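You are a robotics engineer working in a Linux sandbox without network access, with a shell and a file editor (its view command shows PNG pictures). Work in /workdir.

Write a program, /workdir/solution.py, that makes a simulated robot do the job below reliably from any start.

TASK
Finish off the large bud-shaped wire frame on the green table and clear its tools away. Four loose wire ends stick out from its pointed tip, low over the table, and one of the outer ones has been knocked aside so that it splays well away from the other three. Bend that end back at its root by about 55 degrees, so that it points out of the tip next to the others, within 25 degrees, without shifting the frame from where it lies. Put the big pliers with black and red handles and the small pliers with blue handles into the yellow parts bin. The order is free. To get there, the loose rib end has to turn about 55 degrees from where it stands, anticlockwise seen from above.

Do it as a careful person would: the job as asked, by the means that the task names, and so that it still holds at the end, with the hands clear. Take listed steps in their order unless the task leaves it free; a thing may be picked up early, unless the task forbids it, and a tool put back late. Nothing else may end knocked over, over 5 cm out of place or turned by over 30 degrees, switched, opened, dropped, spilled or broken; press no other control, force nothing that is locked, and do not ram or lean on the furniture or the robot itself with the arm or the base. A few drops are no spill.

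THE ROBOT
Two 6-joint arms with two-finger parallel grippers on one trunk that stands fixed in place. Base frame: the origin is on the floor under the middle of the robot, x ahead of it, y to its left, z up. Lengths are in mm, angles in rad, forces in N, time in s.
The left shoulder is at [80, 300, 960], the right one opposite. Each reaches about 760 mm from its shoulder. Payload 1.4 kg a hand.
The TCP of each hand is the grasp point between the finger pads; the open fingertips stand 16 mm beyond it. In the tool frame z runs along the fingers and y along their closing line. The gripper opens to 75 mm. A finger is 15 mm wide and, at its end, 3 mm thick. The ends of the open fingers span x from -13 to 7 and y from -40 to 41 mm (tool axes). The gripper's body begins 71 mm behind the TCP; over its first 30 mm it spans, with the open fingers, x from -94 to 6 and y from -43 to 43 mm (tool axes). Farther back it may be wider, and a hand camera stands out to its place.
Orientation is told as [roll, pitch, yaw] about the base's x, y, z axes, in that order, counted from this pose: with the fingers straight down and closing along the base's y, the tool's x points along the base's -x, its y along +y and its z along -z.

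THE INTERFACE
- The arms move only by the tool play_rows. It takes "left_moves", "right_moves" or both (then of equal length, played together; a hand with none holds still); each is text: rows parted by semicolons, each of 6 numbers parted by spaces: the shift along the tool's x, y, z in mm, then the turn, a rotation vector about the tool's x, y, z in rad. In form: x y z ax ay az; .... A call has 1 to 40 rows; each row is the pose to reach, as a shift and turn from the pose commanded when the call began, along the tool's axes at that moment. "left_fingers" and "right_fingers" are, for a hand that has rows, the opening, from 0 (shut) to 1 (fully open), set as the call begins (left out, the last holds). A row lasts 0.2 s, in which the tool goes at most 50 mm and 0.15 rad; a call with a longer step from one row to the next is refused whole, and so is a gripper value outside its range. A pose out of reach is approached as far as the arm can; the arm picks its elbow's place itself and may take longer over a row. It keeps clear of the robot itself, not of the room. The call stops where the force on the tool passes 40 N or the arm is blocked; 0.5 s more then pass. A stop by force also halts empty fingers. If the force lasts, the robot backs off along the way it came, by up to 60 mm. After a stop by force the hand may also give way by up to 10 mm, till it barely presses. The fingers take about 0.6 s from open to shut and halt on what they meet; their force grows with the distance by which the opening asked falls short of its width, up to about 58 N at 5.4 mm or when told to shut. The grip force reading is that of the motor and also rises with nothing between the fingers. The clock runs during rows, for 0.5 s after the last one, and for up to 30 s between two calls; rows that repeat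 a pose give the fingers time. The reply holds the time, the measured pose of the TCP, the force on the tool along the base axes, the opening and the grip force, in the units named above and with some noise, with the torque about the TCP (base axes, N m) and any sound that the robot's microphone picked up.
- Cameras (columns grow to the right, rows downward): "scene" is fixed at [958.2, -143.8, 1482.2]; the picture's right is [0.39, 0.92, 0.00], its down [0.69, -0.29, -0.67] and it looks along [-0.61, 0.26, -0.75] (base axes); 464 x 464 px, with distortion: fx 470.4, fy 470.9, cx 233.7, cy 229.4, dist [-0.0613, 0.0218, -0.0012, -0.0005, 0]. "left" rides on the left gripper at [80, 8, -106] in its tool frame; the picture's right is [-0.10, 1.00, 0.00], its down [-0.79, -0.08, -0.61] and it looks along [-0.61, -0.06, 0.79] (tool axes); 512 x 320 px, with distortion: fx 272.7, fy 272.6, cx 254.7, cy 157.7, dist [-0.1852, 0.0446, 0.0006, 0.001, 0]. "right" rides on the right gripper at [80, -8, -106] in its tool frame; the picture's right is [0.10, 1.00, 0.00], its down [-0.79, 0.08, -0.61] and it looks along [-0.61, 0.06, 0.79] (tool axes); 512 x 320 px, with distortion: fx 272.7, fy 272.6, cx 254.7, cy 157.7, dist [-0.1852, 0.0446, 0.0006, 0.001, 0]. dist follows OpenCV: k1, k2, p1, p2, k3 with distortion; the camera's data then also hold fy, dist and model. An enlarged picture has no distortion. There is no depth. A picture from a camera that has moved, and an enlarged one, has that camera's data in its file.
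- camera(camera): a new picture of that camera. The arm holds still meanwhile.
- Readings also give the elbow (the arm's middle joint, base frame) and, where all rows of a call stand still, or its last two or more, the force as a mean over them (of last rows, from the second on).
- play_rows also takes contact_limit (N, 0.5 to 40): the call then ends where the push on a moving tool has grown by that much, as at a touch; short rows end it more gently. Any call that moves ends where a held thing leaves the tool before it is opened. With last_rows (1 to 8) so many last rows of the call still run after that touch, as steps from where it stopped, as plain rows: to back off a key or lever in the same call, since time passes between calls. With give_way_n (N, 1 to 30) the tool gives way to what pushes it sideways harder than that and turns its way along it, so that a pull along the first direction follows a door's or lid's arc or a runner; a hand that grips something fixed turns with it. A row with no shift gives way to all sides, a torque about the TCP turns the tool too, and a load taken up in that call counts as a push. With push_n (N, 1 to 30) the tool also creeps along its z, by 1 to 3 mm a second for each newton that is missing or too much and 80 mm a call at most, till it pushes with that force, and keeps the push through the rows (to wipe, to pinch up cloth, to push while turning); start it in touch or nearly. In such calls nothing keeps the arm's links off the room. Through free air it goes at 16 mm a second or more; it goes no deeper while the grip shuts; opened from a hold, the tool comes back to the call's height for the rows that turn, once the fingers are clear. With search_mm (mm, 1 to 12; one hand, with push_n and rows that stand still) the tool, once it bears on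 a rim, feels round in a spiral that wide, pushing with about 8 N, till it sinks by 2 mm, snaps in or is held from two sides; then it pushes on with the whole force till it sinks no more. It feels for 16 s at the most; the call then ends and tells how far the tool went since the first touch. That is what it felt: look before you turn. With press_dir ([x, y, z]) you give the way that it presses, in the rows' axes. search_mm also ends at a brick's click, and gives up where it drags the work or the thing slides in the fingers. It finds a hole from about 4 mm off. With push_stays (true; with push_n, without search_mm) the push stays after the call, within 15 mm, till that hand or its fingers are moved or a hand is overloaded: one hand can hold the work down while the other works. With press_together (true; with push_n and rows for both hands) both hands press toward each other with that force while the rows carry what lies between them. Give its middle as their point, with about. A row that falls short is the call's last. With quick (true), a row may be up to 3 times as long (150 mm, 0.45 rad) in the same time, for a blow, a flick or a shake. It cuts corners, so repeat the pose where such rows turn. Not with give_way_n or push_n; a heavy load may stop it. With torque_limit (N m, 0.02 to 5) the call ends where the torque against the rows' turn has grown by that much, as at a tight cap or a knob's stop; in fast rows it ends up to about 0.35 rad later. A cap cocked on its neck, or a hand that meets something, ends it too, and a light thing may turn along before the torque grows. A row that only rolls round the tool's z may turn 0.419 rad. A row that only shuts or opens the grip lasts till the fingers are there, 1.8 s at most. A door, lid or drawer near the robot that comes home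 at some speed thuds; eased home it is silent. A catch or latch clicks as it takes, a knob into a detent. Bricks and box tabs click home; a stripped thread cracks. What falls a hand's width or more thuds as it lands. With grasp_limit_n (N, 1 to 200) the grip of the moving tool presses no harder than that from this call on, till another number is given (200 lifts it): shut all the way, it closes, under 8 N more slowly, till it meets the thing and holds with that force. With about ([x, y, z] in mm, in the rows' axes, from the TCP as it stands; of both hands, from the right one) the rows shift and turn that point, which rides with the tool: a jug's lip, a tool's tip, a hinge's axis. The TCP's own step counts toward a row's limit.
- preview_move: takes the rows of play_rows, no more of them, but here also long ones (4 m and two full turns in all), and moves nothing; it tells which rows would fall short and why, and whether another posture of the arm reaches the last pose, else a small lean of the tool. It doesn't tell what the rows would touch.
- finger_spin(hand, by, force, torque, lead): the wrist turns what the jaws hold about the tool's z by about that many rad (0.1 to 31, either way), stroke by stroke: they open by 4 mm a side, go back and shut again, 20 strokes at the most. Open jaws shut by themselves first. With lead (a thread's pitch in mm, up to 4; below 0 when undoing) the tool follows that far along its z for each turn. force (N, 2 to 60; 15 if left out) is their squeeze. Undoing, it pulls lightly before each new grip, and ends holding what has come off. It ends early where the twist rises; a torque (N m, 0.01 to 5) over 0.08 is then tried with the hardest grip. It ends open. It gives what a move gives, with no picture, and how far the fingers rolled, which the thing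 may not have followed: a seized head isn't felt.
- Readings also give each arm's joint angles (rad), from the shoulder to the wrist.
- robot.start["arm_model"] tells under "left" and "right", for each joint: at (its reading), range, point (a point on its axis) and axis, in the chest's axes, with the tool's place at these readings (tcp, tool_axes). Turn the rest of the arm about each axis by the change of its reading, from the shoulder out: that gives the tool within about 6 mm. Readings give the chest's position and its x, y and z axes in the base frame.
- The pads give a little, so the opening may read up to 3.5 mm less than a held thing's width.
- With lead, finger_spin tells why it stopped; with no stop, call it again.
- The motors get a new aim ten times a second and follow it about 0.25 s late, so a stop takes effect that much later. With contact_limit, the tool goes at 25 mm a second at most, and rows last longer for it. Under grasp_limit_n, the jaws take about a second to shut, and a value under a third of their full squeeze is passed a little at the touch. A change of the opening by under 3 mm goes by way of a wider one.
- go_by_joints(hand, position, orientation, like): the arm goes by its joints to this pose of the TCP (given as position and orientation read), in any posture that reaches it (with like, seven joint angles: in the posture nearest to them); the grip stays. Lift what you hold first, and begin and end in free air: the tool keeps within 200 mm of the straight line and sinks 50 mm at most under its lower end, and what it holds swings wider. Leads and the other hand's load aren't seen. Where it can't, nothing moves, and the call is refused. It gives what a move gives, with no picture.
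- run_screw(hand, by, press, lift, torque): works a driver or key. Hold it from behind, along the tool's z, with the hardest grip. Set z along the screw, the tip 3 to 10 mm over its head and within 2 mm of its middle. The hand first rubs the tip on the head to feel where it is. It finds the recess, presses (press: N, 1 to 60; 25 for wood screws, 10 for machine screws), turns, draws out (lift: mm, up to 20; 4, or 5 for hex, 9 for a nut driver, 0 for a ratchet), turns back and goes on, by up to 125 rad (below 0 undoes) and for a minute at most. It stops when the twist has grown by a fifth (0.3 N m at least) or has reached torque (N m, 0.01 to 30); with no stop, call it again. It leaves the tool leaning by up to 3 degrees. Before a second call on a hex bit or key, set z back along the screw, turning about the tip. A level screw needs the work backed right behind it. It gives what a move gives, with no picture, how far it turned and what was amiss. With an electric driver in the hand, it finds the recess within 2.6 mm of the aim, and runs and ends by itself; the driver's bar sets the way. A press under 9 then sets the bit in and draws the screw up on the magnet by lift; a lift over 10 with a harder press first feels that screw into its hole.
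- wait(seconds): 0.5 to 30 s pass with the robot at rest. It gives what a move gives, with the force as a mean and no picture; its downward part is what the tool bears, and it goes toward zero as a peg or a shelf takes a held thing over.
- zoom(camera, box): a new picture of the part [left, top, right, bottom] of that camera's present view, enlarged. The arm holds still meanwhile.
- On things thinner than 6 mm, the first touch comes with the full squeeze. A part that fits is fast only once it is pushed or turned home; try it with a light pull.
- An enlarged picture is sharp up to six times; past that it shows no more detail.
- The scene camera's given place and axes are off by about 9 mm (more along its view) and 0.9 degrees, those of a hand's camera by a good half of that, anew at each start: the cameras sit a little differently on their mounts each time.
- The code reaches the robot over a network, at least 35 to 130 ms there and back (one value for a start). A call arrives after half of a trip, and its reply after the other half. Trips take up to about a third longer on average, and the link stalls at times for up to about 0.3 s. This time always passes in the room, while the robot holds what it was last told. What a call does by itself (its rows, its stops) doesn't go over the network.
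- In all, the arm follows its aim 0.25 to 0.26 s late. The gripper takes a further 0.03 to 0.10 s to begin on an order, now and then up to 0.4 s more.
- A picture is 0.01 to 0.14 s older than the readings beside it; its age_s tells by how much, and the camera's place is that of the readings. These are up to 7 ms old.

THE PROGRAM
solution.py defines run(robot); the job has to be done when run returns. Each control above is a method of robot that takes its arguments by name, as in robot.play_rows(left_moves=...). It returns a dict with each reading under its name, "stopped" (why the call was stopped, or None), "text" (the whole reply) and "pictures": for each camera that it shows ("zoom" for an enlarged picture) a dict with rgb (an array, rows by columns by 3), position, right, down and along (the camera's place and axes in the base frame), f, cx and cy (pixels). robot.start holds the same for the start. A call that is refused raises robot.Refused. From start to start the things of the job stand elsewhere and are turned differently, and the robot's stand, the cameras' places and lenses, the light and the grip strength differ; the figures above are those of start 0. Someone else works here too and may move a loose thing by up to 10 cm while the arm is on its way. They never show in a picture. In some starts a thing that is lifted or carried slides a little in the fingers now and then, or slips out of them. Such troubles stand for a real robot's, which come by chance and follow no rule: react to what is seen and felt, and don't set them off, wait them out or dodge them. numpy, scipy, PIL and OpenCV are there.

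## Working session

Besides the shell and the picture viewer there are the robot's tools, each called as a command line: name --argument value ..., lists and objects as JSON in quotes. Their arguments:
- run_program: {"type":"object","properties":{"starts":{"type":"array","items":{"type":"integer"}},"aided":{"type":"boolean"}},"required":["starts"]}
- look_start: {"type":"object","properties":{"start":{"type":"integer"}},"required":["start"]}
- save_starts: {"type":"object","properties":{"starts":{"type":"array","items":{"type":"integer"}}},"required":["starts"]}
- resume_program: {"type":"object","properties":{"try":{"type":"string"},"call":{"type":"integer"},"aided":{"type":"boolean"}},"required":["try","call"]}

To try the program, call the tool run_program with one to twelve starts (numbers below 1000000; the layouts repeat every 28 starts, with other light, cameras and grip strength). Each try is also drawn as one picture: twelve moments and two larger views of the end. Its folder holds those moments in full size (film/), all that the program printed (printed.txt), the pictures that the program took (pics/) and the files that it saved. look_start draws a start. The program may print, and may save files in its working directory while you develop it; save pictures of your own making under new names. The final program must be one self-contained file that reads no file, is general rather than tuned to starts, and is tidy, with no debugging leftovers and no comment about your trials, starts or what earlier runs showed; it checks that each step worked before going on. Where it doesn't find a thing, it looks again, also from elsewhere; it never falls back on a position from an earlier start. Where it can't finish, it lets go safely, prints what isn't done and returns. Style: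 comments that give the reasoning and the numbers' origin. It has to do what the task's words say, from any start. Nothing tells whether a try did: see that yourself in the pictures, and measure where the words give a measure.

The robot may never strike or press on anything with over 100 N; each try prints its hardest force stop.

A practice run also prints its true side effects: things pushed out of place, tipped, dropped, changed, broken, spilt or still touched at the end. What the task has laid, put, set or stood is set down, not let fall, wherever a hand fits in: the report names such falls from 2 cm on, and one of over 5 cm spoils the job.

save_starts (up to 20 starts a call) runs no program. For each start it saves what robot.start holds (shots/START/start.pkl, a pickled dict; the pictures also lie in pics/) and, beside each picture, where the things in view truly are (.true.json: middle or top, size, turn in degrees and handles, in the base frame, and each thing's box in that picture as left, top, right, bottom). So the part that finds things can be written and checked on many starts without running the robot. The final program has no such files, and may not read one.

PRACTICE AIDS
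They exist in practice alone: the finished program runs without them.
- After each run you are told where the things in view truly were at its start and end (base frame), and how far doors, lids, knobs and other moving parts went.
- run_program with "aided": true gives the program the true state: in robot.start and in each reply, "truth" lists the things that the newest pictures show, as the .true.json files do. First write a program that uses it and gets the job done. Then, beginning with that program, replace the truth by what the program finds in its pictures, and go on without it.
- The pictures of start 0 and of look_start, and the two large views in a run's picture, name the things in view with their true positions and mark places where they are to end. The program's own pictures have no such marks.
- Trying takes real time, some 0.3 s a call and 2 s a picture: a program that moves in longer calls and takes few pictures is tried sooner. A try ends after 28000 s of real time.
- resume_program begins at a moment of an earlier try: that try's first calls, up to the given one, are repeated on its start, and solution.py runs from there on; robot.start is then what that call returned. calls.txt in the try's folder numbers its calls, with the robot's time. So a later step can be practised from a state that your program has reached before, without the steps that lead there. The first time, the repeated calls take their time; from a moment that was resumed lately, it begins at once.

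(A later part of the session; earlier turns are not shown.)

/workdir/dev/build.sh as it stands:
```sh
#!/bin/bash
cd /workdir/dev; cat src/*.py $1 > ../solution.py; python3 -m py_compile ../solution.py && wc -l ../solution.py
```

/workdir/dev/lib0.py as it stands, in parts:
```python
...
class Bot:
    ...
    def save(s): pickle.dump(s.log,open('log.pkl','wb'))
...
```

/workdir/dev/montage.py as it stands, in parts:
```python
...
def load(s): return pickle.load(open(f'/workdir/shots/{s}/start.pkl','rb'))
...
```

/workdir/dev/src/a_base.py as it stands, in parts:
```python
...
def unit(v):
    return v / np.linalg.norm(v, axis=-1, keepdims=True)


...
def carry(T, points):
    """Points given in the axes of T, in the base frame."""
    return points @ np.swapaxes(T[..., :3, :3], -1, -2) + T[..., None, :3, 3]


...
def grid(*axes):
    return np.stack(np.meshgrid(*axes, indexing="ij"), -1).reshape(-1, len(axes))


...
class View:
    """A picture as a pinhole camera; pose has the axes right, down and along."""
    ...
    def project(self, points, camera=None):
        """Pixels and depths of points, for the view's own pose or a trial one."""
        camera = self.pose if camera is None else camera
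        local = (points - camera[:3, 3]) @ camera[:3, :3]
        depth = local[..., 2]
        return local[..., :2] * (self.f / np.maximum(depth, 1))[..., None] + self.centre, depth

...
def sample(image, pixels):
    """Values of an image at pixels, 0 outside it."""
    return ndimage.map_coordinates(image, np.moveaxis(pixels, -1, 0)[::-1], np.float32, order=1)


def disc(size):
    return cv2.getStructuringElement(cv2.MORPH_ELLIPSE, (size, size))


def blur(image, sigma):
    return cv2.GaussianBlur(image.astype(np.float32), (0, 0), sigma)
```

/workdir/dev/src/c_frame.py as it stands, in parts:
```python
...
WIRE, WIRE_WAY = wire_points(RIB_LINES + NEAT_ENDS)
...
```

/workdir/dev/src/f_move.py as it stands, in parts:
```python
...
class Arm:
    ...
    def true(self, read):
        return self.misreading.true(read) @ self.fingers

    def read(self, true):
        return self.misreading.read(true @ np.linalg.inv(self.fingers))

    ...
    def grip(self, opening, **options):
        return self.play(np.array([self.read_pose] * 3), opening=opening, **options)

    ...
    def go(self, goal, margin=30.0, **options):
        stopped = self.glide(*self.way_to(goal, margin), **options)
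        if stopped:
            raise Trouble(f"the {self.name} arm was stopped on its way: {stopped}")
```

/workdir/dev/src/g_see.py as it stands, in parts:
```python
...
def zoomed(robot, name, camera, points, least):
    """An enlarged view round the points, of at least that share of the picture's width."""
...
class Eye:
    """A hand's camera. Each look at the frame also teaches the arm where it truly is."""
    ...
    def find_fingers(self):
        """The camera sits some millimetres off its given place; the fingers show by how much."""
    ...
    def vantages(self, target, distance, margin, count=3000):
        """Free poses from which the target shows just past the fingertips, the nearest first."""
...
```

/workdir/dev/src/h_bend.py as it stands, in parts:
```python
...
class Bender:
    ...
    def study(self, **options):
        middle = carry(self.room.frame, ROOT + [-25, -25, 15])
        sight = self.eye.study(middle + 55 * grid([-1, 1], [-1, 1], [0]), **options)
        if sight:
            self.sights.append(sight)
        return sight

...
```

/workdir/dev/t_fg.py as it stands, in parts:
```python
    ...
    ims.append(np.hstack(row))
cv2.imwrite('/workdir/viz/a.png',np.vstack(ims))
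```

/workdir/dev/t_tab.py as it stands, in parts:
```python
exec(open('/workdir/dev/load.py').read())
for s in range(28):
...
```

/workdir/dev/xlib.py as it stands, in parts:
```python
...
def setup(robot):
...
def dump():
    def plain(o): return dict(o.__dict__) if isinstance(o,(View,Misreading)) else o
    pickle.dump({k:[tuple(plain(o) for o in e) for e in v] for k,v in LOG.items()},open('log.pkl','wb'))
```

run_program --starts '[4,6,13]' --aided true

```text
start 4: the program ran to its end; ended at 205 s after 126 calls; force stops 0; side effects: none; picture: runs/020_start4/film.png
truly, at the start (base frame, mm): combination pliers middle [318.0, 185.0, 728.0], turned -86.0 degrees; scrap tray top [370.0, -88.0, 724.0], turned -180.0 degrees; small blue pliers middle [319.0, 415.0, 727.0], turned 83.0 degrees; pliers handle middle [343.0, 201.0, 728.0], turned to 1.0 degrees (shut 0.0, open 32.0); pliers handle middle [293.0, 408.0, 726.0], turned to 6.0 degrees (shut 0.0, open 32.0); parts bin middle [370.0, -88.0, 782.0], turned -180.0 degrees; thick wooden mandrel middle [460.0, 532.0, 780.0], turned -180.0 degrees; large wire frame middle [656.0, 136.0, 870.0], turned -180.0 degrees; upright wire end tip middle [611.0, 565.0, 879.0], turned to -0.0 degrees (shut 0.0, open 178.0); upright wire end middle middle [610.0, 567.0, 851.0], turned to -0.0 degrees (shut 0.0, open 178.0); loose rib end tip middle [597.0, -37.0, 782.0], turned to -0.0 degrees (shut 0.0, open 178.0); small started wire frame middle [590.0, 652.0, 770.0], turned 180.0 degrees; red lamp cord middle [98.0, -549.0, 1093.0]; long hooked wire end middle middle [817.0, 169.0, 955.0], turned to 0.0 degrees (shut 0.0, open 178.0); long hooked wire end tip middle [817.0, 167.0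, 963.0], turned to 0.0 degrees (shut 0.0, open 178.0)
truly, at the end (base frame, mm): loose rib end middle [670.0, -41.0, 758.0], turned to 12.4 degrees (shut 0.0, open 178.0); combination pliers middle [318.0, 185.0, 728.0], turned -86.0 degrees; small blue pliers middle [319.0, 415.0, 727.0], turned 83.0 degrees; loose rib end tip middle [651.0, -90.0, 763.0], turned to -1.5 degrees (shut 0.0, open 178.0); pliers handle middle [343.0, 201.0, 728.0], turned to 1.0 degrees (shut 0.0, open 32.0); loose rib end middle middle [661.0, -62.0, 761.0], turned to -3.3 degrees (shut 0.0, open 178.0); parts bin middle [370.0, -88.0, 782.0], turned -180.0 degrees; loose rib end middle middle [690.0, -83.0, 756.0], turned to -0.0 degrees (shut 0.0, open 178.0); pliers handle middle [293.0, 408.0, 726.0], turned to 6.0 degrees (shut 0.0, open 32.0); loose rib end middle [689.0, -53.0, 759.0], turned to -0.0 degrees (shut 0.0, open 178.0); loose rib end tip middle [693.0, -121.0, 752.0], turned to -0.0 degrees (shut 0.0, open 178.0); loose rib end middle [703.0, -50.0, 766.0], turned to -0.1 degrees (shut 0.0, open 178.0); loose rib end middle middle [715.0, -82.0, 771.0], turned to -0.0 degrees (shut 0.0, open 178.0); loose rib end tip middle [729.0, -123.0, 777.0], turned to -0.0 degrees (shut 0.0, open 178.0); loose rib end middle [719.0, -42.0, 761.0], turned to -0.0 degrees (shut 0.0, open 178.0); loose rib end middle middle [733.0, -65.0, 761.0], turned to 0.0 degrees (shut 0.0, open 178.0)
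truly, parts that move: pliers handle turns from 0 (shut) to 32 (open) degrees: 1 at the start, 1 to 1 on the way, 1 at the end; pliers handle turns from 0 (shut) to 32 (open) degrees: 6 at the start, 6 to 6 on the way, 6 at the end; upright wire end tip turns from 0 (shut) to 178 (open) degrees: -0 at the start, -0 to -0 on the way, -0 at the end; upright wire end middle turns from 0 (shut) to 178 (open) degrees: -0 at the start, -0 to -0 on the way, -0 at the end; loose rib end tip turns from 0 (shut) to 178 (open) degrees: -0 at the start, -0 to -0 on the way, -0 at the end; long hooked wire end middle turns from 0 (shut) to 178 (open) degrees: 0 at the start, 0 to 0 on the way, 0 at the end; long hooked wire end tip turns from 0 (shut) to 178 (open) degrees: 0 at the start, 0 to 0 on the way, 0 at the end; straight wire end middle turns from 0 (shut) to 178 (open) degrees: -0 at the start, -0 to -0 on the way, -0 at the end
.7 128.6] 0.8 {'': (33.0, 652, -21, 756), 'tip': -1.2, 'middle': -2.5}
plan 27 deg price 2.4 room 18 t 1.5 [34. 15. 40.] [34.4 14.   0.9  1. ]
reg 0.43 [-0.1  0.3  0.   0.   0.7 -0.2]
reg 0.37 [ 0.   0.  -0.1  1.6 -2.2 -0.3]
shape [32.9 -2.3  2.2] [2.2 3.6 2.4 2.1]
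 reach 0.51 room -0.8274138912705356
 in [0.3 0.8 0.2] {'tip': -1.2, 'middle': -2.5}
    [ 2.  -5.1  0.1] [ 2.  -5.1  0.1] {'tip': -1.2, 'middle': -2.5}
    [ 3.4 -7.2 -1.7] [  5.3 -12.3  -1.6] {'tip': -1.2, 'middle': -2.5}
    [-1.  -2.5 -4.1] [  4.3 -14.8  -5.7] {'tip': -1.3, 'middle': -2.5}
    [-0.7 -1.3 -4.5] [  3.6 -16.1 -10.2] {'tip': -1.3, 'middle': -2.6}
   out [ 3.6 -6.4  1.6]
reg 0.50 [  0.8   0.6  -2.3 -16.4  12.7  -4.8]
reg 0.49 [-0.2  0.  -1.8 -2.8  5.7 -1.3]
shape [36.5 -1.1  3. ] [2.7 3.9]
frame [657.2 121.2] 5.0 {'': (38.0, 663, -28, 756), 'tip': -1.4, 'middle': -2.6}
plan 24 deg price 2.6 room 18 t 1.5 [36.  6. 40.] [35.4 14.   0.7  1.2]
reg 0.42 [ 0.1  0.   0.1 -0.6  0.6 -0.4]
reg 0.39 [ 0.   0.1  0.1 -0.4 -2.7 -0.1]
shape [37.9 -2.7  2.6] [2.9 2.7 3.2 3.7]
 reach 0.53 room -1.8048169226920852
 in [-0.6 -0.9 -0.9] {'': (38.0, 663, -28, 756), 'tip': -1.4, 'middle': -2.6}
    [ 0.8 -2.6 -3.3] [ 0.8 -2.6 -3.3] {'': (38.0, 663, -28, 756), 'tip': -1.4, 'middle': -2.6}
    [ 1.3 -6.7 -6.4] [ 2.1 -9.3 -9.7] {'': (38.1, 664, -28, 756), 'tip': -1.4, 'middle': -2.7}
    [-0.3  6.3  6.2] [ 1.8 -3.  -3.5] {'': (38.6, 664, -28, 756), 'tip': -1.4, 'middle': -2.7}
   out [0.4 1.1 4. ]
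reg 0.50 [-0.2  0.1 -0.2 -1.1  1.8 -1.5]
reg 0.57 [-0.5 -0.2 -0.3 -2.6  2.9  0.3]
shape [37.6 -2.1  2.7] [4.5 3.5]
frame [658.2 120. ] 5.4 {'': (38.6, 664, -28, 756), 'tip': -1.4, 'middle': -2.7}
plan 22 deg price 3.6 room 17 t 1.5 [36.  9. 38.] [32.5 14.   1.2  1.1]
reg 0.44 [-0.1 -0.2  0.2  1.2 -1.   0.3]
reg 0.35 [ 0.1 -0.   0.1  0.3 -3.7  0. ]
shape [37.9 -2.7  2.7] [3.7 3.4 2.7 2.4]
 reach 0.39 room -1.7271076275435444
 in [-1.2  2.7 -2.9] {'': (38.5, 664, -28, 756), 'tip': -1.3, 'middle': -3.1}
    [ 3.  -6.7  0.8] [ 3.  -6.7  0.8] {'': (38.5, 664, -28, 756), 'tip': -1.3, 'middle': -3.1}
    [ 2.  -6.1 -2. ] [  5.  -12.7  -1.3] {'': (38.7, 668, -30, 756), 'tip': -1.3, 'middle': -3.1}
    [ 1.4 -3.7 -2.6] [  6.4 -16.4  -3.9] {'': (40.4, 673, -32, 756), 'tip': -1.4, 'middle': -3.1}
   out [  7.6 -10.1   6.4]
reg 0.56 [ -0.5  -0.1  -3.2 -19.6  12.5  -0.8]
reg 0.47 [-1.1 -0.3 -0.3  3.5  8.4 -6.3]
shape [42.9 -4.1  0.4] [3.6 5.3]
frame [652.2 112.9] 8.9 {'': (42.6, 674, -33, 756), 'tip': -1.5, 'middle': -3.3}

start 6: the program ran to its end; ended at 66 s after 36 calls; force stops 0; side effects: none; picture: runs/020_start6/film.png
truly, at the start (base frame, mm): combination pliers middle [385.0, 107.0, 728.0], turned -99.0 degrees; scrap tray top [458.0, -140.0, 724.0], turned -180.0 degrees; small blue pliers middle [389.0, 392.0, 727.0], turned 52.0 degrees; pliers handle middle [363.0, 400.0, 726.0], turned to 6.0 degrees (shut 0.0, open 32.0); parts bin middle [458.0, -140.0, 782.0], turned -180.0 degrees; pliers handle middle [412.0, 117.0, 728.0], turned to 1.0 degrees (shut 0.0, open 32.0); thick wooden mandrel middle [548.0, 480.0, 780.0], turned -180.0 degrees; upright wire end middle [594.0, 580.0, 827.0], turned to -0.0 degrees (shut 0.0, open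 178.0); upright wire end tip middle [699.0, 513.0, 879.0], turned to -0.0 degrees (shut 0.0, open 178.0); red lamp cord middle [148.0, -549.0, 1093.0]; large wire frame middle [744.0, 84.0, 870.0], turned -180.0 degrees; small started wire frame middle [678.0, 600.0, 770.0], turned 180.0 degrees
truly, at the end (base frame, mm): loose rib end middle [735.0, -76.0, 759.0], turned to 40.5 degrees (shut 0.0, open 178.0); combination pliers middle [385.0, 107.0, 728.0], turned -99.0 degrees; small blue pliers middle [389.0, 392.0, 727.0], turned 52.0 degrees; loose rib end tip middle [694.0, -106.0, 777.0], turned to -0.6 degrees (shut 0.0, open 178.0); pliers handle middle [363.0, 400.0, 726.0], turned to 6.0 degrees (shut 0.0, open 32.0); parts bin middle [458.0, -140.0, 782.0], turned -180.0 degrees; loose rib end middle middle [717.0, -90.0, 767.0], turned to -0.1 degrees (shut 0.0, open 178.0); loose rib end tip middle [751.0, -162.0, 752.0], turned to -0.0 degrees (shut 0.0, open 178.0); loose rib end middle middle [752.0, -124.0, 756.0], turned to -0.0 degrees (shut 0.0, open 178.0); pliers handle middle [412.0, 117.0, 728.0], turned to 1.0 degrees (shut 0.0, open 32.0); loose rib end middle [754.0, -94.0, 759.0], turned to -0.0 degrees (shut 0.0, open 178.0); loose rib end middle middle [777.0, -126.0, 771.0], turned to -0.0 degrees (shut 0.0, open 178.0); loose rib end tip middle [786.0, -168.0, 777.0], turned to -0.0 degrees (shut 0.0, open 178.0); loose rib end middle [769.0, -92.0, 766.0], turned to -0.0 degrees (shut 0.0, open 178.0); thick wooden mandrel middle [548.0, 480.0, 780.0], turned -180.0 degrees; loose rib end middle [786.0, -86.0, 761.0], turned to -0.0 degrees (shut 0.0, open 178.0)
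truly, parts that move: pliers handle turns from 0 (shut) to 32 (open) degrees: 6 at the start, 6 to 6 on the way, 6 at the end; pliers handle turns from 0 (shut) to 32 (open) degrees: 1 at the start, 1 to 1 on the way, 1 at the end; upright wire end turns from 0 (shut) to 178 (open) degrees: -0 at the start, -0 to -0 on the way, -0 at the end; upright wire end tip turns from 0 (shut) to 178 (open) degrees: -0 at the start, -0 to -0 on the way, -0 at the end; straight wire end tip turns from 0 (shut) to 178 (open) degrees: -0 at the start, -0 to -0 on the way, -0 at the end; straight wire end middle turns from 0 (shut) to 178 (open) degrees: -0 at the start, -0 to -0 on the way, -0 at the end; raised wire end middle turns from 0 (shut) to 178 (open) degrees: 0 at the start, 0 to 0 on the way, 0 at the end; raised wire end tip turns from 0 (shut) to 178 (open) degrees: -0 at the start, -0 to -0 on the way, -0 at the end
scene share 0.36
frame [762.1  93.4] off [18.1  9.4] 0.4
reg 0.45 [-3.2 -1.8 -1.  17.7 11.6 -3.1]
fingers [-0.9  6.5  3.3] 0.72
reg 0.48 [-0.9 -0.1 -0.3  4.2  8.5 -5.6]
reg 0.58 [ 0.3  0.2  1.   8.6 -2.4  5.2]
shape [ 0.  -0.4 -0. ] [2.1 3.6]
plan 23 deg price 21.3 room 7 t 1.6 [ -1.  16. -26.] [28.3  4.1  0.5  0.5]
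reg 0.40 [ 0.1 -0.  -0.   0.9 -2.7 -0.9]
reg 0.34 [-0.   0.3 -0.2 -2.6 -4.4 -0. ]
shape [-0.1 -0.8 -0.2] [2.3 3.7 0.  0. ]
 reach 0.25 room -0.04806084098884966
 in [-1.4 -0.  -2.5] {'': (0.0, 738, -71, 756)}
    [-0.1 -6.2 -5.3] [-0.1 -6.2 -5.3] {'': (0.4, 738, -71, 756)}
    [ 1.8 -6.  -6.3] [  1.7 -12.3 -11.6] {'': (6.0, 740, -72, 756)}
    [-0.3 -0.9 -4.3] [  1.4 -13.2 -15.9] {'': (14.4, 742, -73, 756)}
   out [ -2.3  -6.2 -12.8]
reg 0.50 [-0.1  0.5 -1.5 -8.1  1.8  2.9]
reg 0.45 [ 0.2  0.2  0.5 -0.8  1.1  2.1]
shape [15.2 -0.5 -0.2] [2.1 4.1]
frame [765.9  92.5] 1.4 {'': (14.5, 742, -73, 756)}
plan 18 deg price 8.1 room 13 t 1.6 [ 3. 17. -4.] [32.  12.6  0.2  0.2]
TROUBLE the right arm finds no free way

start 13: the program ran to its end; ended at 64 s after 40 calls; force stops 0; side effects: none; picture: runs/020_start13/film.png
truly, at the start (base frame, mm): combination pliers middle [277.0, 156.0, 728.0], turned -100.0 degrees; small blue pliers middle [329.0, 348.0, 727.0], turned -150.0 degrees; pliers handle middle [350.0, 331.0, 726.0], turned to 6.0 degrees (shut 0.0, open 32.0); thick wooden mandrel middle [382.0, 480.0, 780.0], turned -180.0 degrees; parts bin middle [292.0, -140.0, 782.0], turned -180.0 degrees; pliers handle middle [305.0, 165.0, 728.0], turned to 1.0 degrees (shut 0.0, open 32.0); upright wire end tip middle [533.0, 513.0, 879.0], turned to -0.0 degrees (shut 0.0, open 178.0); upright wire end middle middle [532.0, 515.0, 851.0], turned to -0.0 degrees (shut 0.0, open 178.0); upright wire end middle [532.0, 516.0, 828.0], turned to -0.0 degrees (shut 0.0, open 178.0); large wire frame middle [578.0, 84.0, 870.0], turned -180.0 degrees; loose rib end middle middle [544.0, -80.0, 770.0], turned to -0.0 degrees (shut 0.0, open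 178.0); short hooked wire end middle middle [654.0, 90.0, 988.0], turned to 0.0 degrees (shut 0.0, open 178.0); small started wire frame middle [512.0, 600.0, 770.0], turned 180.0 degrees; short hooked wire end tip middle [665.0, 89.0, 997.0], turned to -0.0 degrees (shut 0.0, open 178.0); long hooked wire end middle middle [739.0, 117.0, 955.0], turned to 0.0 degrees (shut 0.0, open 178.0); long hooked wire end tip middle [739.0, 115.0, 963.0], turned to 0.0 degrees (shut 0.0, open 178.0)
truly, at the end (base frame, mm): loose rib end middle [571.0, -81.0, 757.0], turned to -1.0 degrees (shut 0.0, open 178.0); combination pliers middle [277.0, 156.0, 728.0], turned -100.0 degrees; small blue pliers middle [329.0, 348.0, 727.0], turned -150.0 degrees; pliers handle middle [350.0, 331.0, 726.0], turned to 6.0 degrees (shut 0.0, open 32.0); loose rib end tip middle [557.0, -132.0, 758.0], turned to -1.1 degrees (shut 0.0, open 178.0); loose rib end tip middle [584.0, -162.0, 752.0], turned to -0.0 degrees (shut 0.0, open 178.0); loose rib end tip middle [618.0, -168.0, 777.0], turned to -0.0 degrees (shut 0.0, open 178.0); loose rib end middle middle [565.0, -103.0, 758.0], turned to -1.2 degrees (shut 0.0, open 178.0); thick wooden mandrel middle [382.0, 480.0, 780.0], turned -180.0 degrees; loose rib end middle middle [585.0, -124.0, 756.0], turned to -0.0 degrees (shut 0.0, open 178.0); loose rib end middle middle [609.0, -126.0, 771.0], turned to -0.0 degrees (shut 0.0, open 178.0); loose rib end middle [587.0, -95.0, 759.0], turned to -0.0 degrees (shut 0.0, open 178.0); pliers handle middle [305.0, 165.0, 728.0], turned to 1.0 degrees (shut 0.0, open 32.0); loose rib end middle [601.0, -92.0, 766.0], turned to -0.0 degrees (shut 0.0, open 178.0); parts bin middle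 [292.0, -140.0, 782.0], turned -180.0 degrees; loose rib end middle middle [629.0, -111.0, 761.0], turned to 0.0 degrees (shut 0.0, open 178.0)
truly, parts that move: pliers handle turns from 0 (shut) to 32 (open) degrees: 6 at the start, 6 to 6 on the way, 6 at the end; pliers handle turns from 0 (shut) to 32 (open) degrees: 1 at the start, 1 to 1 on the way, 1 at the end; upright wire end tip turns from 0 (shut) to 178 (open) degrees: -0 at the start, -0 to -0 on the way, -0 at the end; upright wire end middle turns from 0 (shut) to 178 (open) degrees: -0 at the start, -0 to -0 on the way, -0 at the end; upright wire end turns from 0 (shut) to 178 (open) degrees: -0 at the start, -0 to -0 on the way, -0 at the end; loose rib end middle turns from 0 (shut) to 178 (open) degrees: -0 at the start, -0 to -0 on the way, -0 at the end; short hooked wire end middle turns from 0 (shut) to 178 (open) degrees: 0 at the start, 0 to 0 on the way, 0 at the end; short hooked wire end tip turns from 0 (shut) to 178 (open) degrees: -0 at the start, -0 to -0 on the way, -0 at the end
scene share 0.35
frame [583.4  79.8] off [ 5.4 -4.2] 0.5
reg 0.47 [-1.8 -3.7  1.1  5.4 -4.8 -5.7]
fingers [ 1.7 -0.7 -1.6] 0.71
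reg 0.51 [-0.1 -0.  -0.1 -0.6  1.8 -2.5]
reg 0.51 [-0.5 -0.6 -0.4 -5.8  3.5  1.8]
shape [-1.3 -2.1  0.1] [2.8 4.9]
plan 61 deg price 6.8 room 13 t 0.6 [37. 35. 26.] [33.  14.   0.3  0.3]
reg 0.41 [ 0.  -0.2 -0.2 -2.2  1.7  1.6]
reg 0.39 [-0.   1.   0.9  2.4 -6.9  4.1]
shape [-1.1 -2.   0.4] [2.8 4.9 4.2 1.6]
 reach 0.57 room -3.0294366907294803
 in [-0.7 -1.5 -0.7] {'': (0.0, 572, -71, 756)}
    [ 1.3 -5.7 -2.8] [ 1.3 -5.7 -2.8] {'': (0.3, 572, -71, 756)}
    [ 1.3 -6.4 -5.8] [  2.6 -12.   -8.6] {'': (3.3, 573, -72, 756)}
    [ 0.5 -3.3 -5.7] [  3.1 -15.3 -14.3] {'': (14.7, 574, -73, 756)}
    [-0.  -1.4 -3.8] [  3.1 -16.7 -18.1] {'': (27.8, 574, -73, 756)}
    [ 0.7 -0.3 -2.2] [  3.8 -17.1 -20.3] {'': (38.8, 574, -73, 756)}
    [-1.2  1.   0.4] [  2.6 -16.  -19.9] {'': (48.9, 574, -73, 756), 'tip': -0.8, 'middle': -0.8}
    [3.  2.5 3.8] [  5.6 -13.6 -16.1] {'tip': -1.0, 'middle': -1.1}
   out [ 5.7 -3.1  0.1]
reg 0.53 [-0.3 -0.1 -1.6 -8.5  4.9 -0.5]
reg 0.53 [-0.1  0.2  0.7  3.9  1.  -1.6]
shape [56.5 -2.2 -0.4] [4.4 3.2]
frame [580.8  75.3] 1.5 {'': (56.0, 575, -73, 756), 'tip': -1.1, 'middle': -1.2}
```

```bash
cd /workdir; head -42 runs/020_start4/printed.txt | cut -c1-150; ls runs/020_start4/film | head -20
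```

```text
scene share 0.36
frame [659.1 131. ] off [ 3.1 -5. ] 0.2
reg 0.47 [-2.3  0.1  1.5 12.  -8.3 -9.9]
fingers [ 4.6  3.5 -7.6] 0.78
reg 0.51 [-0.3  0.3 -0.1  3.5  0.   2.6]
reg 0.54 [-0.5 -0.4 -0.2 -2.3 12.3  0.8]
shape [-1.3 -1.4  1. ] [2.1 4.9]
plan 33 deg price 5.5 room 15 t 0.1 [38. 45. 13.] [32.4 13.3  0.5  0.6]
reg 0.50 [-0.  -0.   0.5 -1.2  2.5  1. ]
reg 0.37 [-0.  -0.  -0.4  0.5 -2.7  0.6]
shape [-1.8 -1.5  2.1] [1.7 5.  1.9 2. ]
 reach 0.22 room -2.590435104922569
 in [ 2.7 -0.4  0.2] {'': (0.0, 650, -19, 756)}
    [ 0.1 -7.1  0.7] [ 0.1 -7.1  0.7] {'': (0.7, 650, -19, 756), 'middle': -1.5}
    [ 0.1 -1.2 -4.6] [ 0.3 -8.2 -3.8] {'': (8.7, 650, -20, 756), 'middle': -1.6}
    [ 0.1 -2.9 -7.5] [  0.3 -11.1 -11.3] {'': (12.4, 650, -20, 756), 'middle': -1.7}
    [ -5.2  -2.2 -10.1] [ -4.9 -13.3 -21.5] {'': (15.0, 650, -20, 756), 'middle': -1.8}
   out [-3.  -4.9 -7.4]
reg 0.55 [-0.2 -0.1 -0.5 -0.3  2.2 -0.8]
reg 0.52 [-0.3  0.2  0.3  1.7  1.5 -1.4]
shape [14.6 -1.8  2.1] [4.9 1.9]
frame [656.7 128.7] 0.4 {'': (15.1, 650, -20, 756), 'middle': -1.9}
plan 25 deg price 0.5 room 22 t 1.4 [21. 35. -9.] [30.  12.1  0.4  1. ]
reg 0.43 [-0.1 -0.1  0.  -3.   0.1  3. ]
reg 0.45 [-0.   0.1 -0.   1.3 -2.9 -1. ]
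shape [14.7 -1.9  2.1] [4.9 1.9 3.4 2.9]
 reach 0.3 room 1.0118700425065033
 in [ 0.4 -0.6  1.4] {'': (15.1, 650, -20, 756), 'middle': -1.9}
    [ 2.7 -6.6 -2.6] [ 2.7 -6.6 -2.6] {'': (16.2, 650, -21, 756), 'middle': -2.0}
    [ 0.5 -3.8 -4.9] [  3.2 -10.4  -7.5] {'': (25.4, 651, -21, 756), 'tip': -0.9, 'middle': -2.0}
    [-0.1 -1.3 -4.2] [  3.1 -11.7 -11.7] {'': (32.9, 652, -21, 756), 'tip': -1.1, 'middle': -2.1}
   out [ 2.4 -4.1 -2.6]
reg 0.52 [-0.3  0.1 -0.7 -2.   4.7 -1.7]
reg 0.54 [ 0.1 -0.   0.2 -1.3 -1.5  0.1]
shape [32.9 -1.9  2.3] [2.2 3.7]
frame [658.7 128.6] 0.8 {'': (33.0, 652, -21, 756), 'tip': -1.2, 'middle': -2.5}
plan 27 deg price 2.4 room 18 t 1.5 [34. 15. 40.] [34.4 14.   0.9  1. ]
reg 0.43 [-0.1  0.3  0.   0.   0.7 -0.2]
reg 0.37 [ 0.   0.  -0.1  1.6 -2.2 -0.3]
shape [32.9 -2.3  2.2] [2.2 3.6 2.4 2.1]
 reach 0.51 room -0.8274138912705356
 in [0.3 0.8 0.2] {'tip': -1.2, 'middle': -2.5}
00_0s.png
01_13s.png
02_35s.png
03_54s.png
04_78s.png
05_89s.png
06_107s.png
07_123s.png
08_140s.png
09_172s.png
10_194s.png
11_205s.png
```

```bash
cd /workdir; ls runs/006_start0/pics | head -60 | tr '\n' ' '; ls runs/005_start0/pics | tr '\n' ' '; cat dev/src/b_model.py | wc -c
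```

```text
5734ls: cannot access 'runs/006_start0/pics': No such file or directory
ls: cannot access 'runs/005_start0/pics': No such file or directory
```

View /workdir/runs/020_start4/film.png

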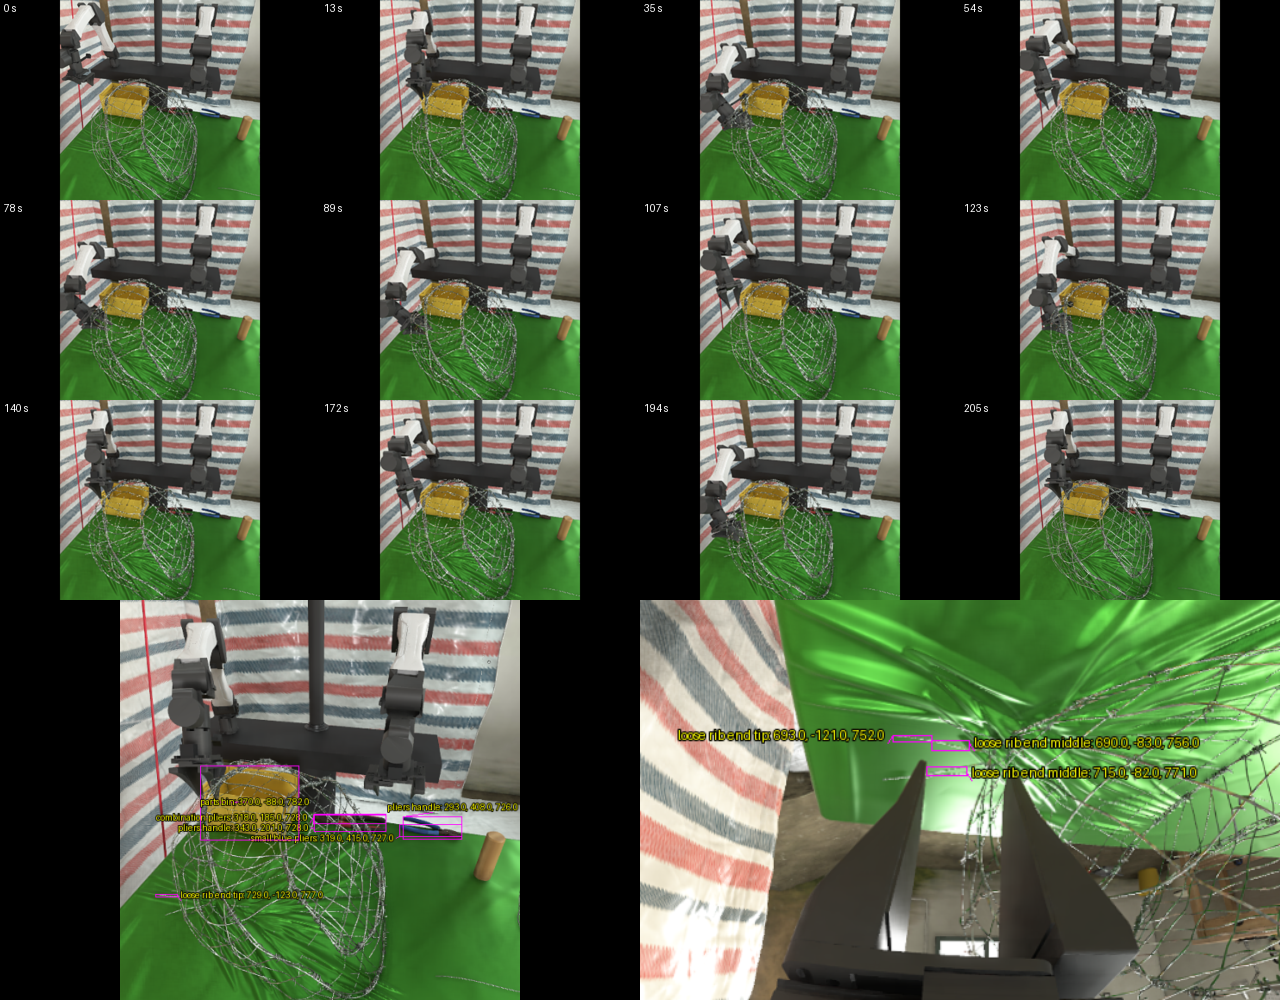

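```bash
cd /workdir/dev; cat > x9.py <<'E'

def run(robot):
    out=[]
    try:
        room,arm,R,T,C=setup(robot); eye=Eye(arm); room.end=np.zeros(3)
        rim=carry(room.frame,np.array([[-180,110,110.]]))[0]; box=rim+70*grid([-1,1],[-1,1],[-1,1])
        def shot(tag,pts,least):
            v=zoomed(robot,'left',eye.camera,pts,least); m=np.linalg.inv(arm.read_pose)@v.pose
            out.append((tag,dict(v.__dict__),m,arm.read_pose))
        arm.go(eye.vantages(rim,(330,420),60)[0],50); eye.study(box,0.6); eye.find_fingers(); arm.grip(75)
        seen=[]
        for k in range(5):
            st=eye.vantages(rim,(220,300),40,6000); L=unit(rim-(st@eye.mount)[:,:3,3])
            good=L[:,2]<-0.45
            for l in seen: good&=L@l<np.cos(0.45)
            if not good.any(): break
            seen.append(L[good][0]); arm.go(st[good][0],35); s=eye.study(box,0.4)
            if s: out.append(('rim',dict(s[0].view.__dict__),s[1],None))
        for name,n in(('combination pliers',2),('small blue pliers',2),('parts bin',3)):
            if name not in T: continue
            t=carry(room.frame,np.array([T[name]['centre']])-[*C,720])[0]; seen=[]
            for k in range(n):
                st=eye.vantages(t,(250,330),45,6000); L=unit(t-(st@eye.mount)[:,:3,3]); good=L[:,2]<-0.7
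                for l in seen: good&=L@l<np.cos(0.4)
                if not good.any(): break
                seen.append(L[good][0]); arm.go(st[good][0],35)
                eye.study(carry(room.frame,WIRE),0.9)
                shot(name,t+120*grid([-1,1],[-1,1],[0]),0.4)
        out=[(tag,v,np.linalg.inv(room.frame)@arm.misreading.true(r)@m if r is not None else m) for tag,v,m,r in out]
    except Trouble as t: print('TROUBLE',t)
    finally: pickle.dump((out,T,C),open('pics.pkl','wb'))
E
./build.sh "xlib.py x9.py"
```

```text
1138 ../solution.py
```

run_program --starts '[0,13]' --aided true

```text
start 0: the program ran to its end; ended at 55 s after 39 calls; force stops 0; side effects: none; picture: runs/021_start0/film.png
truly, at the start (base frame, mm): combination pliers middle [385.0, 214.0, 728.0], turned -71.0 degrees; scrap tray top [395.0, -140.0, 724.0], turned -180.0 degrees; small blue pliers middle [426.0, 388.0, 727.0], turned -159.0 degrees; pliers handle middle [404.0, 236.0, 728.0], turned to 1.0 degrees (shut 0.0, open 32.0); pliers handle middle [444.0, 368.0, 726.0], turned to 6.0 degrees (shut 0.0, open 32.0); parts bin middle [395.0, -140.0, 782.0], turned -180.0 degrees; thick wooden mandrel middle [485.0, 480.0, 780.0], turned -180.0 degrees; upright wire end tip middle [636.0, 513.0, 879.0], turned to -0.0 degrees (shut 0.0, open 178.0); loose rib end tip middle [682.0, -160.0, 752.0], turned to -0.0 degrees (shut 0.0, open 178.0); large wire frame middle [681.0, 84.0, 870.0], turned -180.0 degrees; loose rib end middle middle [684.0, -123.0, 756.0], turned to -0.0 degrees (shut 0.0, open 178.0); loose rib end tip middle [717.0, -167.0, 777.0], turned to -0.0 degrees (shut 0.0, open 178.0); loose rib end middle middle [709.0, -125.0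, 771.0], turned to -0.0 degrees (shut 0.0, open 178.0); small started wire frame middle [615.0, 600.0, 770.0], turned 180.0 degrees; loose rib end tip middle [742.0, -142.0, 760.0], turned to -0.0 degrees (shut 0.0, open 178.0); loose rib end middle middle [729.0, -110.0, 761.0], turned to 0.0 degrees (shut 0.0, open 178.0)
truly, at the end (base frame, mm): combination pliers middle [385.0, 214.0, 728.0], turned -71.0 degrees; scrap tray top [395.0, -140.0, 724.0], turned -180.0 degrees; small blue pliers middle [426.0, 388.0, 727.0], turned -159.0 degrees; parts bin middle [395.0, -140.0, 782.0], turned -180.0 degrees; loose rib end tip middle [682.0, -160.0, 752.0], turned to -0.0 degrees (shut 0.0, open 178.0); loose rib end middle middle [684.0, -123.0, 756.0], turned to -0.0 degrees (shut 0.0, open 178.0); loose rib end tip middle [717.0, -167.0, 777.0], turned to -0.0 degrees (shut 0.0, open 178.0); loose rib end middle middle [709.0, -125.0, 771.0], turned to -0.0 degrees (shut 0.0, open 178.0); loose rib end tip middle [742.0, -142.0, 760.0], turned to -0.0 degrees (shut 0.0, open 178.0); loose rib end middle middle [729.0, -110.0, 761.0], turned to 0.0 degrees (shut 0.0, open 178.0); red lamp cord middle [148.0, -549.0, 1093.0]
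truly, parts that move: pliers handle turns from 0 (shut) to 32 (open) degrees: 1 at the start, 1 to 1 on the way, 1 at the end; pliers handle turns from 0 (shut) to 32 (open) degrees: 6 at the start, 6 to 6 on the way, 6 at the end; upright wire end tip turns from 0 (shut) to 178 (open) degrees: -0 at the start, -0 to -0 on the way, -0 at the end; loose rib end tip turns from 0 (shut) to 178 (open) degrees: -0 at the start, -0 to -0 on the way, -0 at the end; loose rib end middle turns from 0 (shut) to 178 (open) degrees: -0 at the start, -0 to -0 on the way, -0 at the end; loose rib end tip turns from 0 (shut) to 178 (open) degrees: -0 at the start, -0 to -0 on the way, -0 at the end; loose rib end middle turns from 0 (shut) to 178 (open) degrees: -0 at the start, -0 to -0 on the way, -0 at the end; loose rib end tip turns from 0 (shut) to 178 (open) degrees: -0 at the start, -0 to -0 on the way, -0 at the end
scene share 0.38
frame [681.7  86.7] off [0.7 2.7] -0.2
reg 0.37 [-1.4  1.   1.6 12.3 -2.7 -5.4]
fingers [ 8.9  2.1 -4.5] 0.78
reg 0.42 [ 0.  -0.1  0.1 -1.1 -1.2  0.6]
reg 0.43 [ 0.2  0.5 -0.2  2.7  4.6  0.8]
reg 0.43 [-0.3  0.1 -0.4  2.6 -1.1  1. ]
reg 0.46 [ 0.4 -0.  -0.1 -1.7 -3.4  2.9]
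reg 0.44 [ 0.3 -0.2  0.2 -5.9 -0.7 -0.4]
reg 0.28 [-0.1 -0.4 -0.  -0.7 -3.9 -3.4]
reg 0.32 [-0.4 -0.7  0.4  2.6 -0.5 -6.8]
reg 0.25 [ 0.6 -0.5 -0.4 -0.6 -0.1  1.8]
reg 0.32 [-0.2 -0.3  0.1  0.5  0.8 -0.5]
reg 0.33 [ 0.7 -0.5  0.4  0.1 -3.8 -6.7]
reg 0.21 [ -0.4  -1.2  -0.7  10.3   5.8 -20.2]
reg 0.21 [ 0.1  0.1 -0.3  2.7  5.3 -1.1]

start 13: the program ran to its end; ended at 55 s after 39 calls; force stops 0; side effects: none; picture: runs/021_start13/film.png
truly, at the start (base frame, mm): combination pliers middle [277.0, 156.0, 728.0], turned -100.0 degrees; small blue pliers middle [329.0, 348.0, 727.0], turned -150.0 degrees; pliers handle middle [350.0, 331.0, 726.0], turned to 6.0 degrees (shut 0.0, open 32.0); thick wooden mandrel middle [382.0, 480.0, 780.0], turned -180.0 degrees; parts bin middle [292.0, -140.0, 782.0], turned -180.0 degrees; pliers handle middle [305.0, 165.0, 728.0], turned to 1.0 degrees (shut 0.0, open 32.0); upright wire end tip middle [533.0, 513.0, 879.0], turned to -0.0 degrees (shut 0.0, open 178.0); upright wire end middle middle [532.0, 515.0, 851.0], turned to -0.0 degrees (shut 0.0, open 178.0); upright wire end middle [532.0, 516.0, 828.0], turned to -0.0 degrees (shut 0.0, open 178.0); large wire frame middle [578.0, 84.0, 870.0], turned -180.0 degrees; loose rib end middle middle [544.0, -80.0, 770.0], turned to -0.0 degrees (shut 0.0, open 178.0); short hooked wire end middle middle [654.0, 90.0, 988.0], turned to 0.0 degrees (shut 0.0, open 178.0); small started wire frame middle [512.0, 600.0, 770.0], turned 180.0 degrees; short hooked wire end tip middle [665.0, 89.0, 997.0], turned to -0.0 degrees (shut 0.0, open 178.0); long hooked wire end middle middle [739.0, 117.0, 955.0], turned to 0.0 degrees (shut 0.0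, open 178.0); long hooked wire end tip middle [739.0, 115.0, 963.0], turned to 0.0 degrees (shut 0.0, open 178.0)
truly, at the end (base frame, mm): combination pliers middle [277.0, 156.0, 728.0], turned -100.0 degrees; scrap tray top [292.0, -140.0, 724.0], turned -180.0 degrees; small blue pliers middle [329.0, 348.0, 727.0], turned -150.0 degrees; parts bin middle [292.0, -140.0, 782.0], turned -180.0 degrees; loose rib end middle middle [544.0, -80.0, 770.0], turned to -0.0 degrees (shut 0.0, open 178.0); pliers handle middle [305.0, 165.0, 728.0], turned to 1.0 degrees (shut 0.0, open 32.0); large wire frame middle [578.0, 84.0, 870.0], turned -180.0 degrees
truly, parts that move: pliers handle turns from 0 (shut) to 32 (open) degrees: 6 at the start, 6 to 6 on the way, 6 at the end; pliers handle turns from 0 (shut) to 32 (open) degrees: 1 at the start, 1 to 1 on the way, 1 at the end; upright wire end tip turns from 0 (shut) to 178 (open) degrees: -0 at the start, -0 to -0 on the way, -0 at the end; upright wire end middle turns from 0 (shut) to 178 (open) degrees: -0 at the start, -0 to -0 on the way, -0 at the end; upright wire end turns from 0 (shut) to 178 (open) degrees: -0 at the start, -0 to -0 on the way, -0 at the end; loose rib end middle turns from 0 (shut) to 178 (open) degrees: -0 at the start, -0 to -0 on the way, -0 at the end; short hooked wire end middle turns from 0 (shut) to 178 (open) degrees: 0 at the start, 0 to 0 on the way, 0 at the end; short hooked wire end tip turns from 0 (shut) to 178 (open) degrees: -0 at the start, -0 to -0 on the way, -0 at the end
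scene share 0.35
frame [583.4  79.8] off [ 5.4 -4.2] 0.5
reg 0.33 [  1.8   5.7   0.6  16.9 -15.3   5.3]
fingers [ 4.2 -2.3  1. ] 0.58
reg 0.31 [0.3 0.4 0.3 1.6 2.6 4.8]
reg 0.25 [ 0.8 -0.2  0.4  1.6  2.4 -2.8]
reg 0.32 [ 2.  -0.  -0.4  4.   8.  -2.2]
reg 0.29 [ 0.5 -0.2 -0.4  3.7 -3.  -2.5]
reg 0.33 [-0.3  0.2  0.2 -4.5 -5.9  0.9]
reg 0.32 [ 0.2 -0.6  0.3  3.5 -1.1 -3. ]
reg 0.36 [-0.2  0.2  0.1  4.  -2.9 -1.3]
reg 0.23 [-0.2  0.3 -0.1  6.8 -5.1 -0.1]
reg 0.13 [  0.4  -4.1   2.  -10.7 -16.8 -29. ]
```

```bash
cd /workdir/dev; cat > t_v.py <<'E'
exec(open('/workdir/dev/load.py').read())
def V(d):
    v=View.__new__(View); v.__dict__.update(d); return v
out,T,C=pickle.load(open(f'/workdir/runs/{sys.argv[1]}/pics.pkl','rb')); ims=[]; K=float(sys.argv[3])
for tag,d,cam in out:
    if (tag=='rim')!=(sys.argv[2]=='rim'): continue
    v=V(d); im=cv2.resize(v.rgb[...,::-1],None,fx=K,fy=K,interpolation=cv2.INTER_CUBIC)
    if tag=='rim' and len(sys.argv)>4:
        p,dep=v.project(WIRE[::2],cam)
        for q,w in zip((p+.5)*K,WIRE[::2]):
            if w[0]<-100: cv2.circle(im,tuple(q.astype(int)),1,(0,0,255),-1)
    cv2.putText(im,str(cam[:3,3].round()),(3,14),0,.5,(255,255,0)); ims.append(im)
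while len(ims)%2: ims.append(ims[0]*0)
cv2.imwrite('/workdir/viz/a.png',np.vstack([np.hstack(ims[i:i+2]) for i in range(0,len(ims),2)]))
E
rm -f ../viz/a.png; python3 t_v.py 021_start0 rim 1.5 1
```

```text
(no output)
```

View /workdir/viz/a.png

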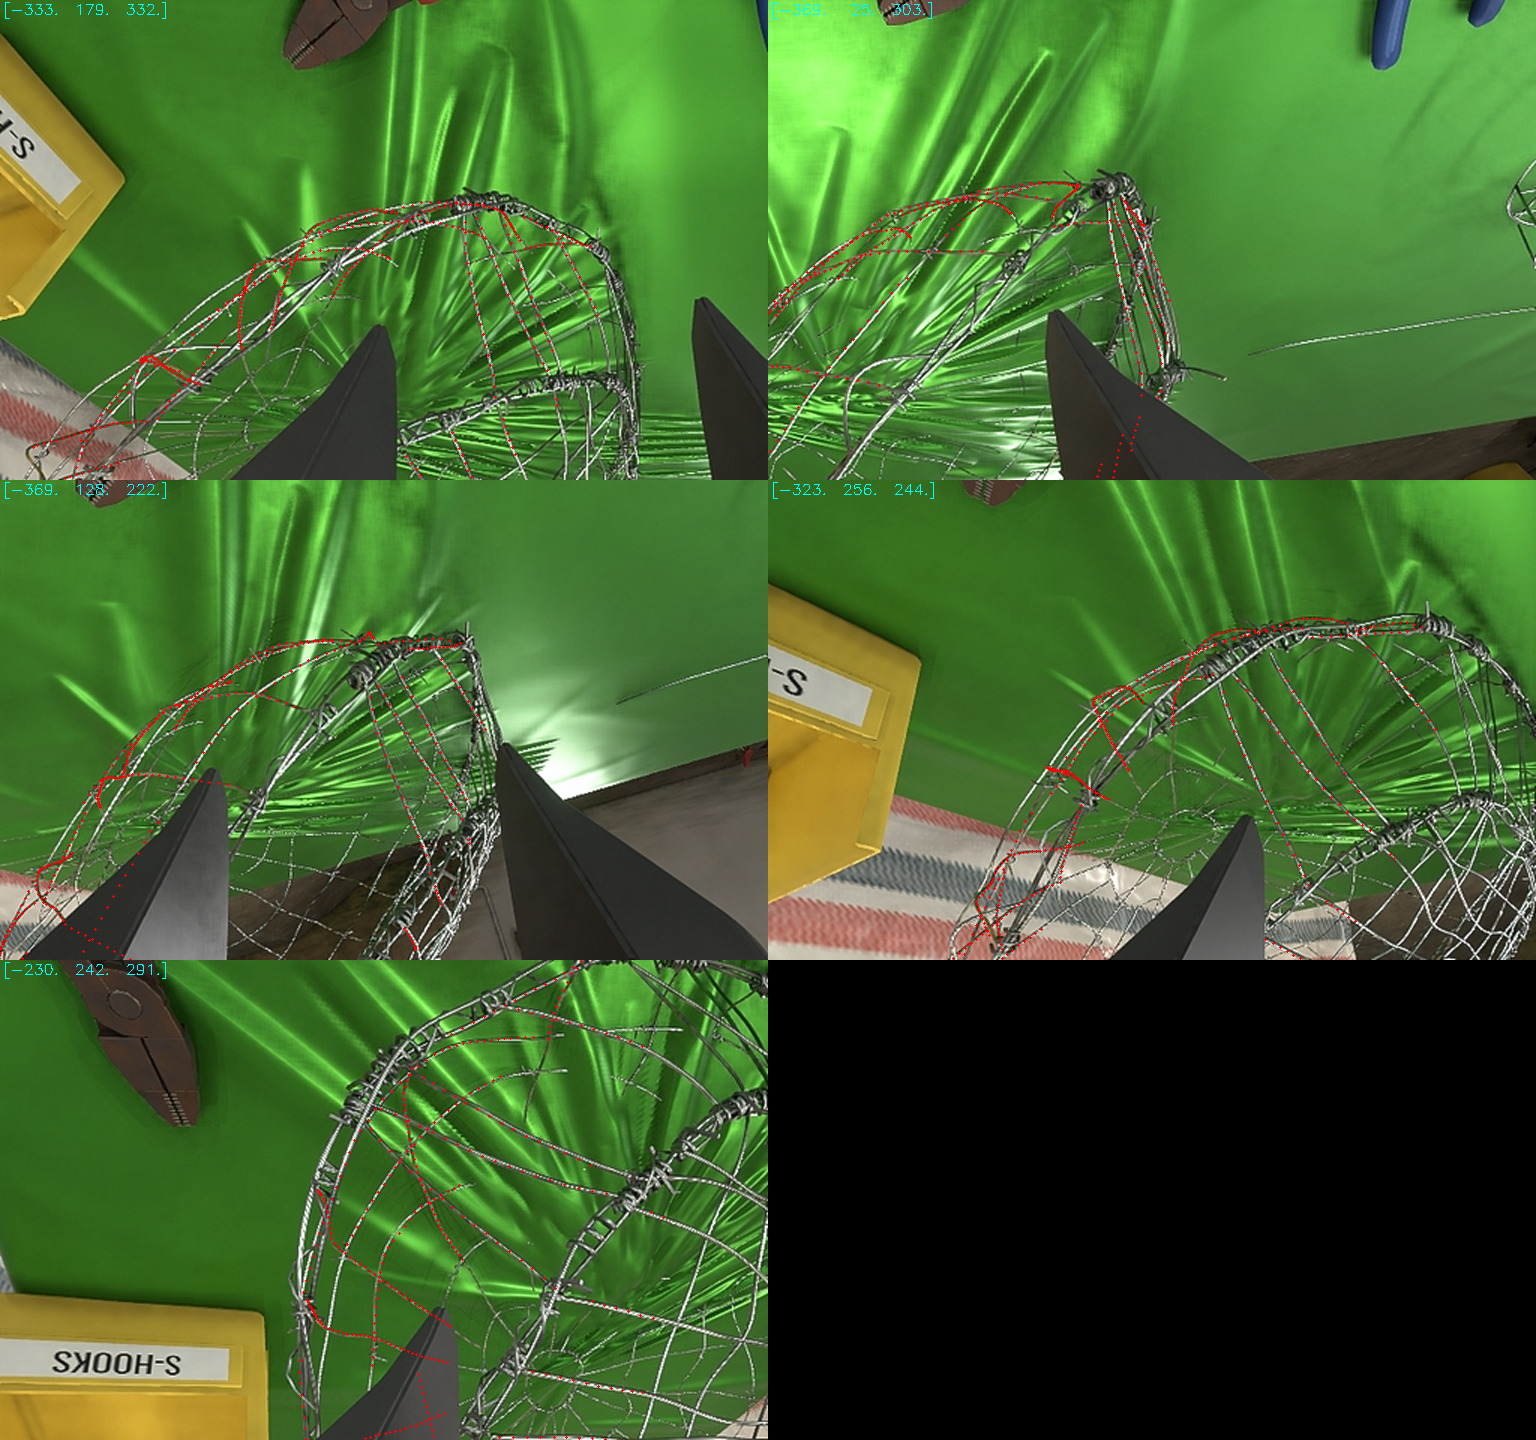

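```bash
cd /workdir/dev; cat > rec13.py <<'E'
exec(open('/workdir/dev/load.py').read())
def V(d):
    v=View.__new__(View); v.__dict__.update(d); return v
views=[]
for run in('021_start0','021_start13'):
    out,T,C=pickle.load(open(f'/workdir/runs/{run}/pics.pkl','rb'))
    for tag,d,cam in out:
        if tag=='rim':
            v=V(d); im=blur(v.rgb,0.8); g=(im[...,1]-(im[...,0]+im[...,2])/2)/(im[...,1]+8)
            grey=np.clip((0.3-g)/0.2,0,1); big=cv2.morphologyEx((g<0.12).astype(np.uint8),cv2.MORPH_OPEN,disc(25)); ok=1-cv2.dilate(big,disc(7))
            views.append((v,cam,grey*ok,ok.astype(np.float32))); print(cam[:3,3])
xs,ys,zs=np.arange(-235,-120,1.5),np.arange(-130,160,1.5),np.arange(40,270,1.5)
vol=np.zeros((len(xs),len(ys),len(zs)),np.float32)
for i,x in enumerate(xs):
    P=grid([x],ys,zs); s=0;n=0
    for v,cam,g,ok in views:
        p=v.project(P,cam)[0]; s=s+sample(g,p); n=n+sample(ok,p)
    vol[i]=(s/(n+1.0)*(n>3.5)).reshape(len(ys),len(zs))
np.save('/tmp/vol.npy',vol)
K=4
def show(m,a,b):
    im=cv2.cvtColor((np.clip((m-0.55)/0.3,0,1)*255).astype(np.uint8),cv2.COLOR_GRAY2BGR); im=cv2.resize(im,None,fx=K,fy=K,interpolation=cv2.INTER_NEAREST)
    for t in range(-240,280,20):
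        u=int((t-b[0])/1.5*K); w=int((t-a[0])/1.5*K)
        cv2.line(im,(u,0),(u,8),(0,255,255)); cv2.putText(im,str(t),(u-10,20),0,.4,(0,255,255)); cv2.line(im,(0,w),(8,w),(0,255,255)); cv2.putText(im,str(t),(10,w+4),0,.4,(0,255,255))
    return im
A=show(vol.max(0).T,zs,ys); B=show(vol[:,:,zs>140].max(2),xs,ys)
for w in WIRE[::2]:
    if w[0]<-120:
        cv2.circle(A,(int((w[1]-ys[0])/1.5*K+2),int((w[2]-zs[0])/1.5*K+2)),1,(0,0,255),-1)
        if w[2]>140: cv2.circle(B,(int((w[1]-ys[0])/1.5*K+2),int((w[0]-xs[0])/1.5*K+2)),1,(0,0,255),-1)
cv2.imwrite('/workdir/viz/a.png',np.vstack([A,B]))
E
rm -f ../viz/a.png; python3 rec13.py
```

```text
[-333.16  179.    331.8 ]
[-369.48   25.06  303.08]
[-368.8   127.62  221.59]
[-323.1   255.53  243.65]
[-230.14  241.98  291.06]
[-304.23  245.66  349.52]
[-405.12   36.76  263.87]
[-392.41  157.95  244.73]
[-181.02  194.76  371.7 ]
```

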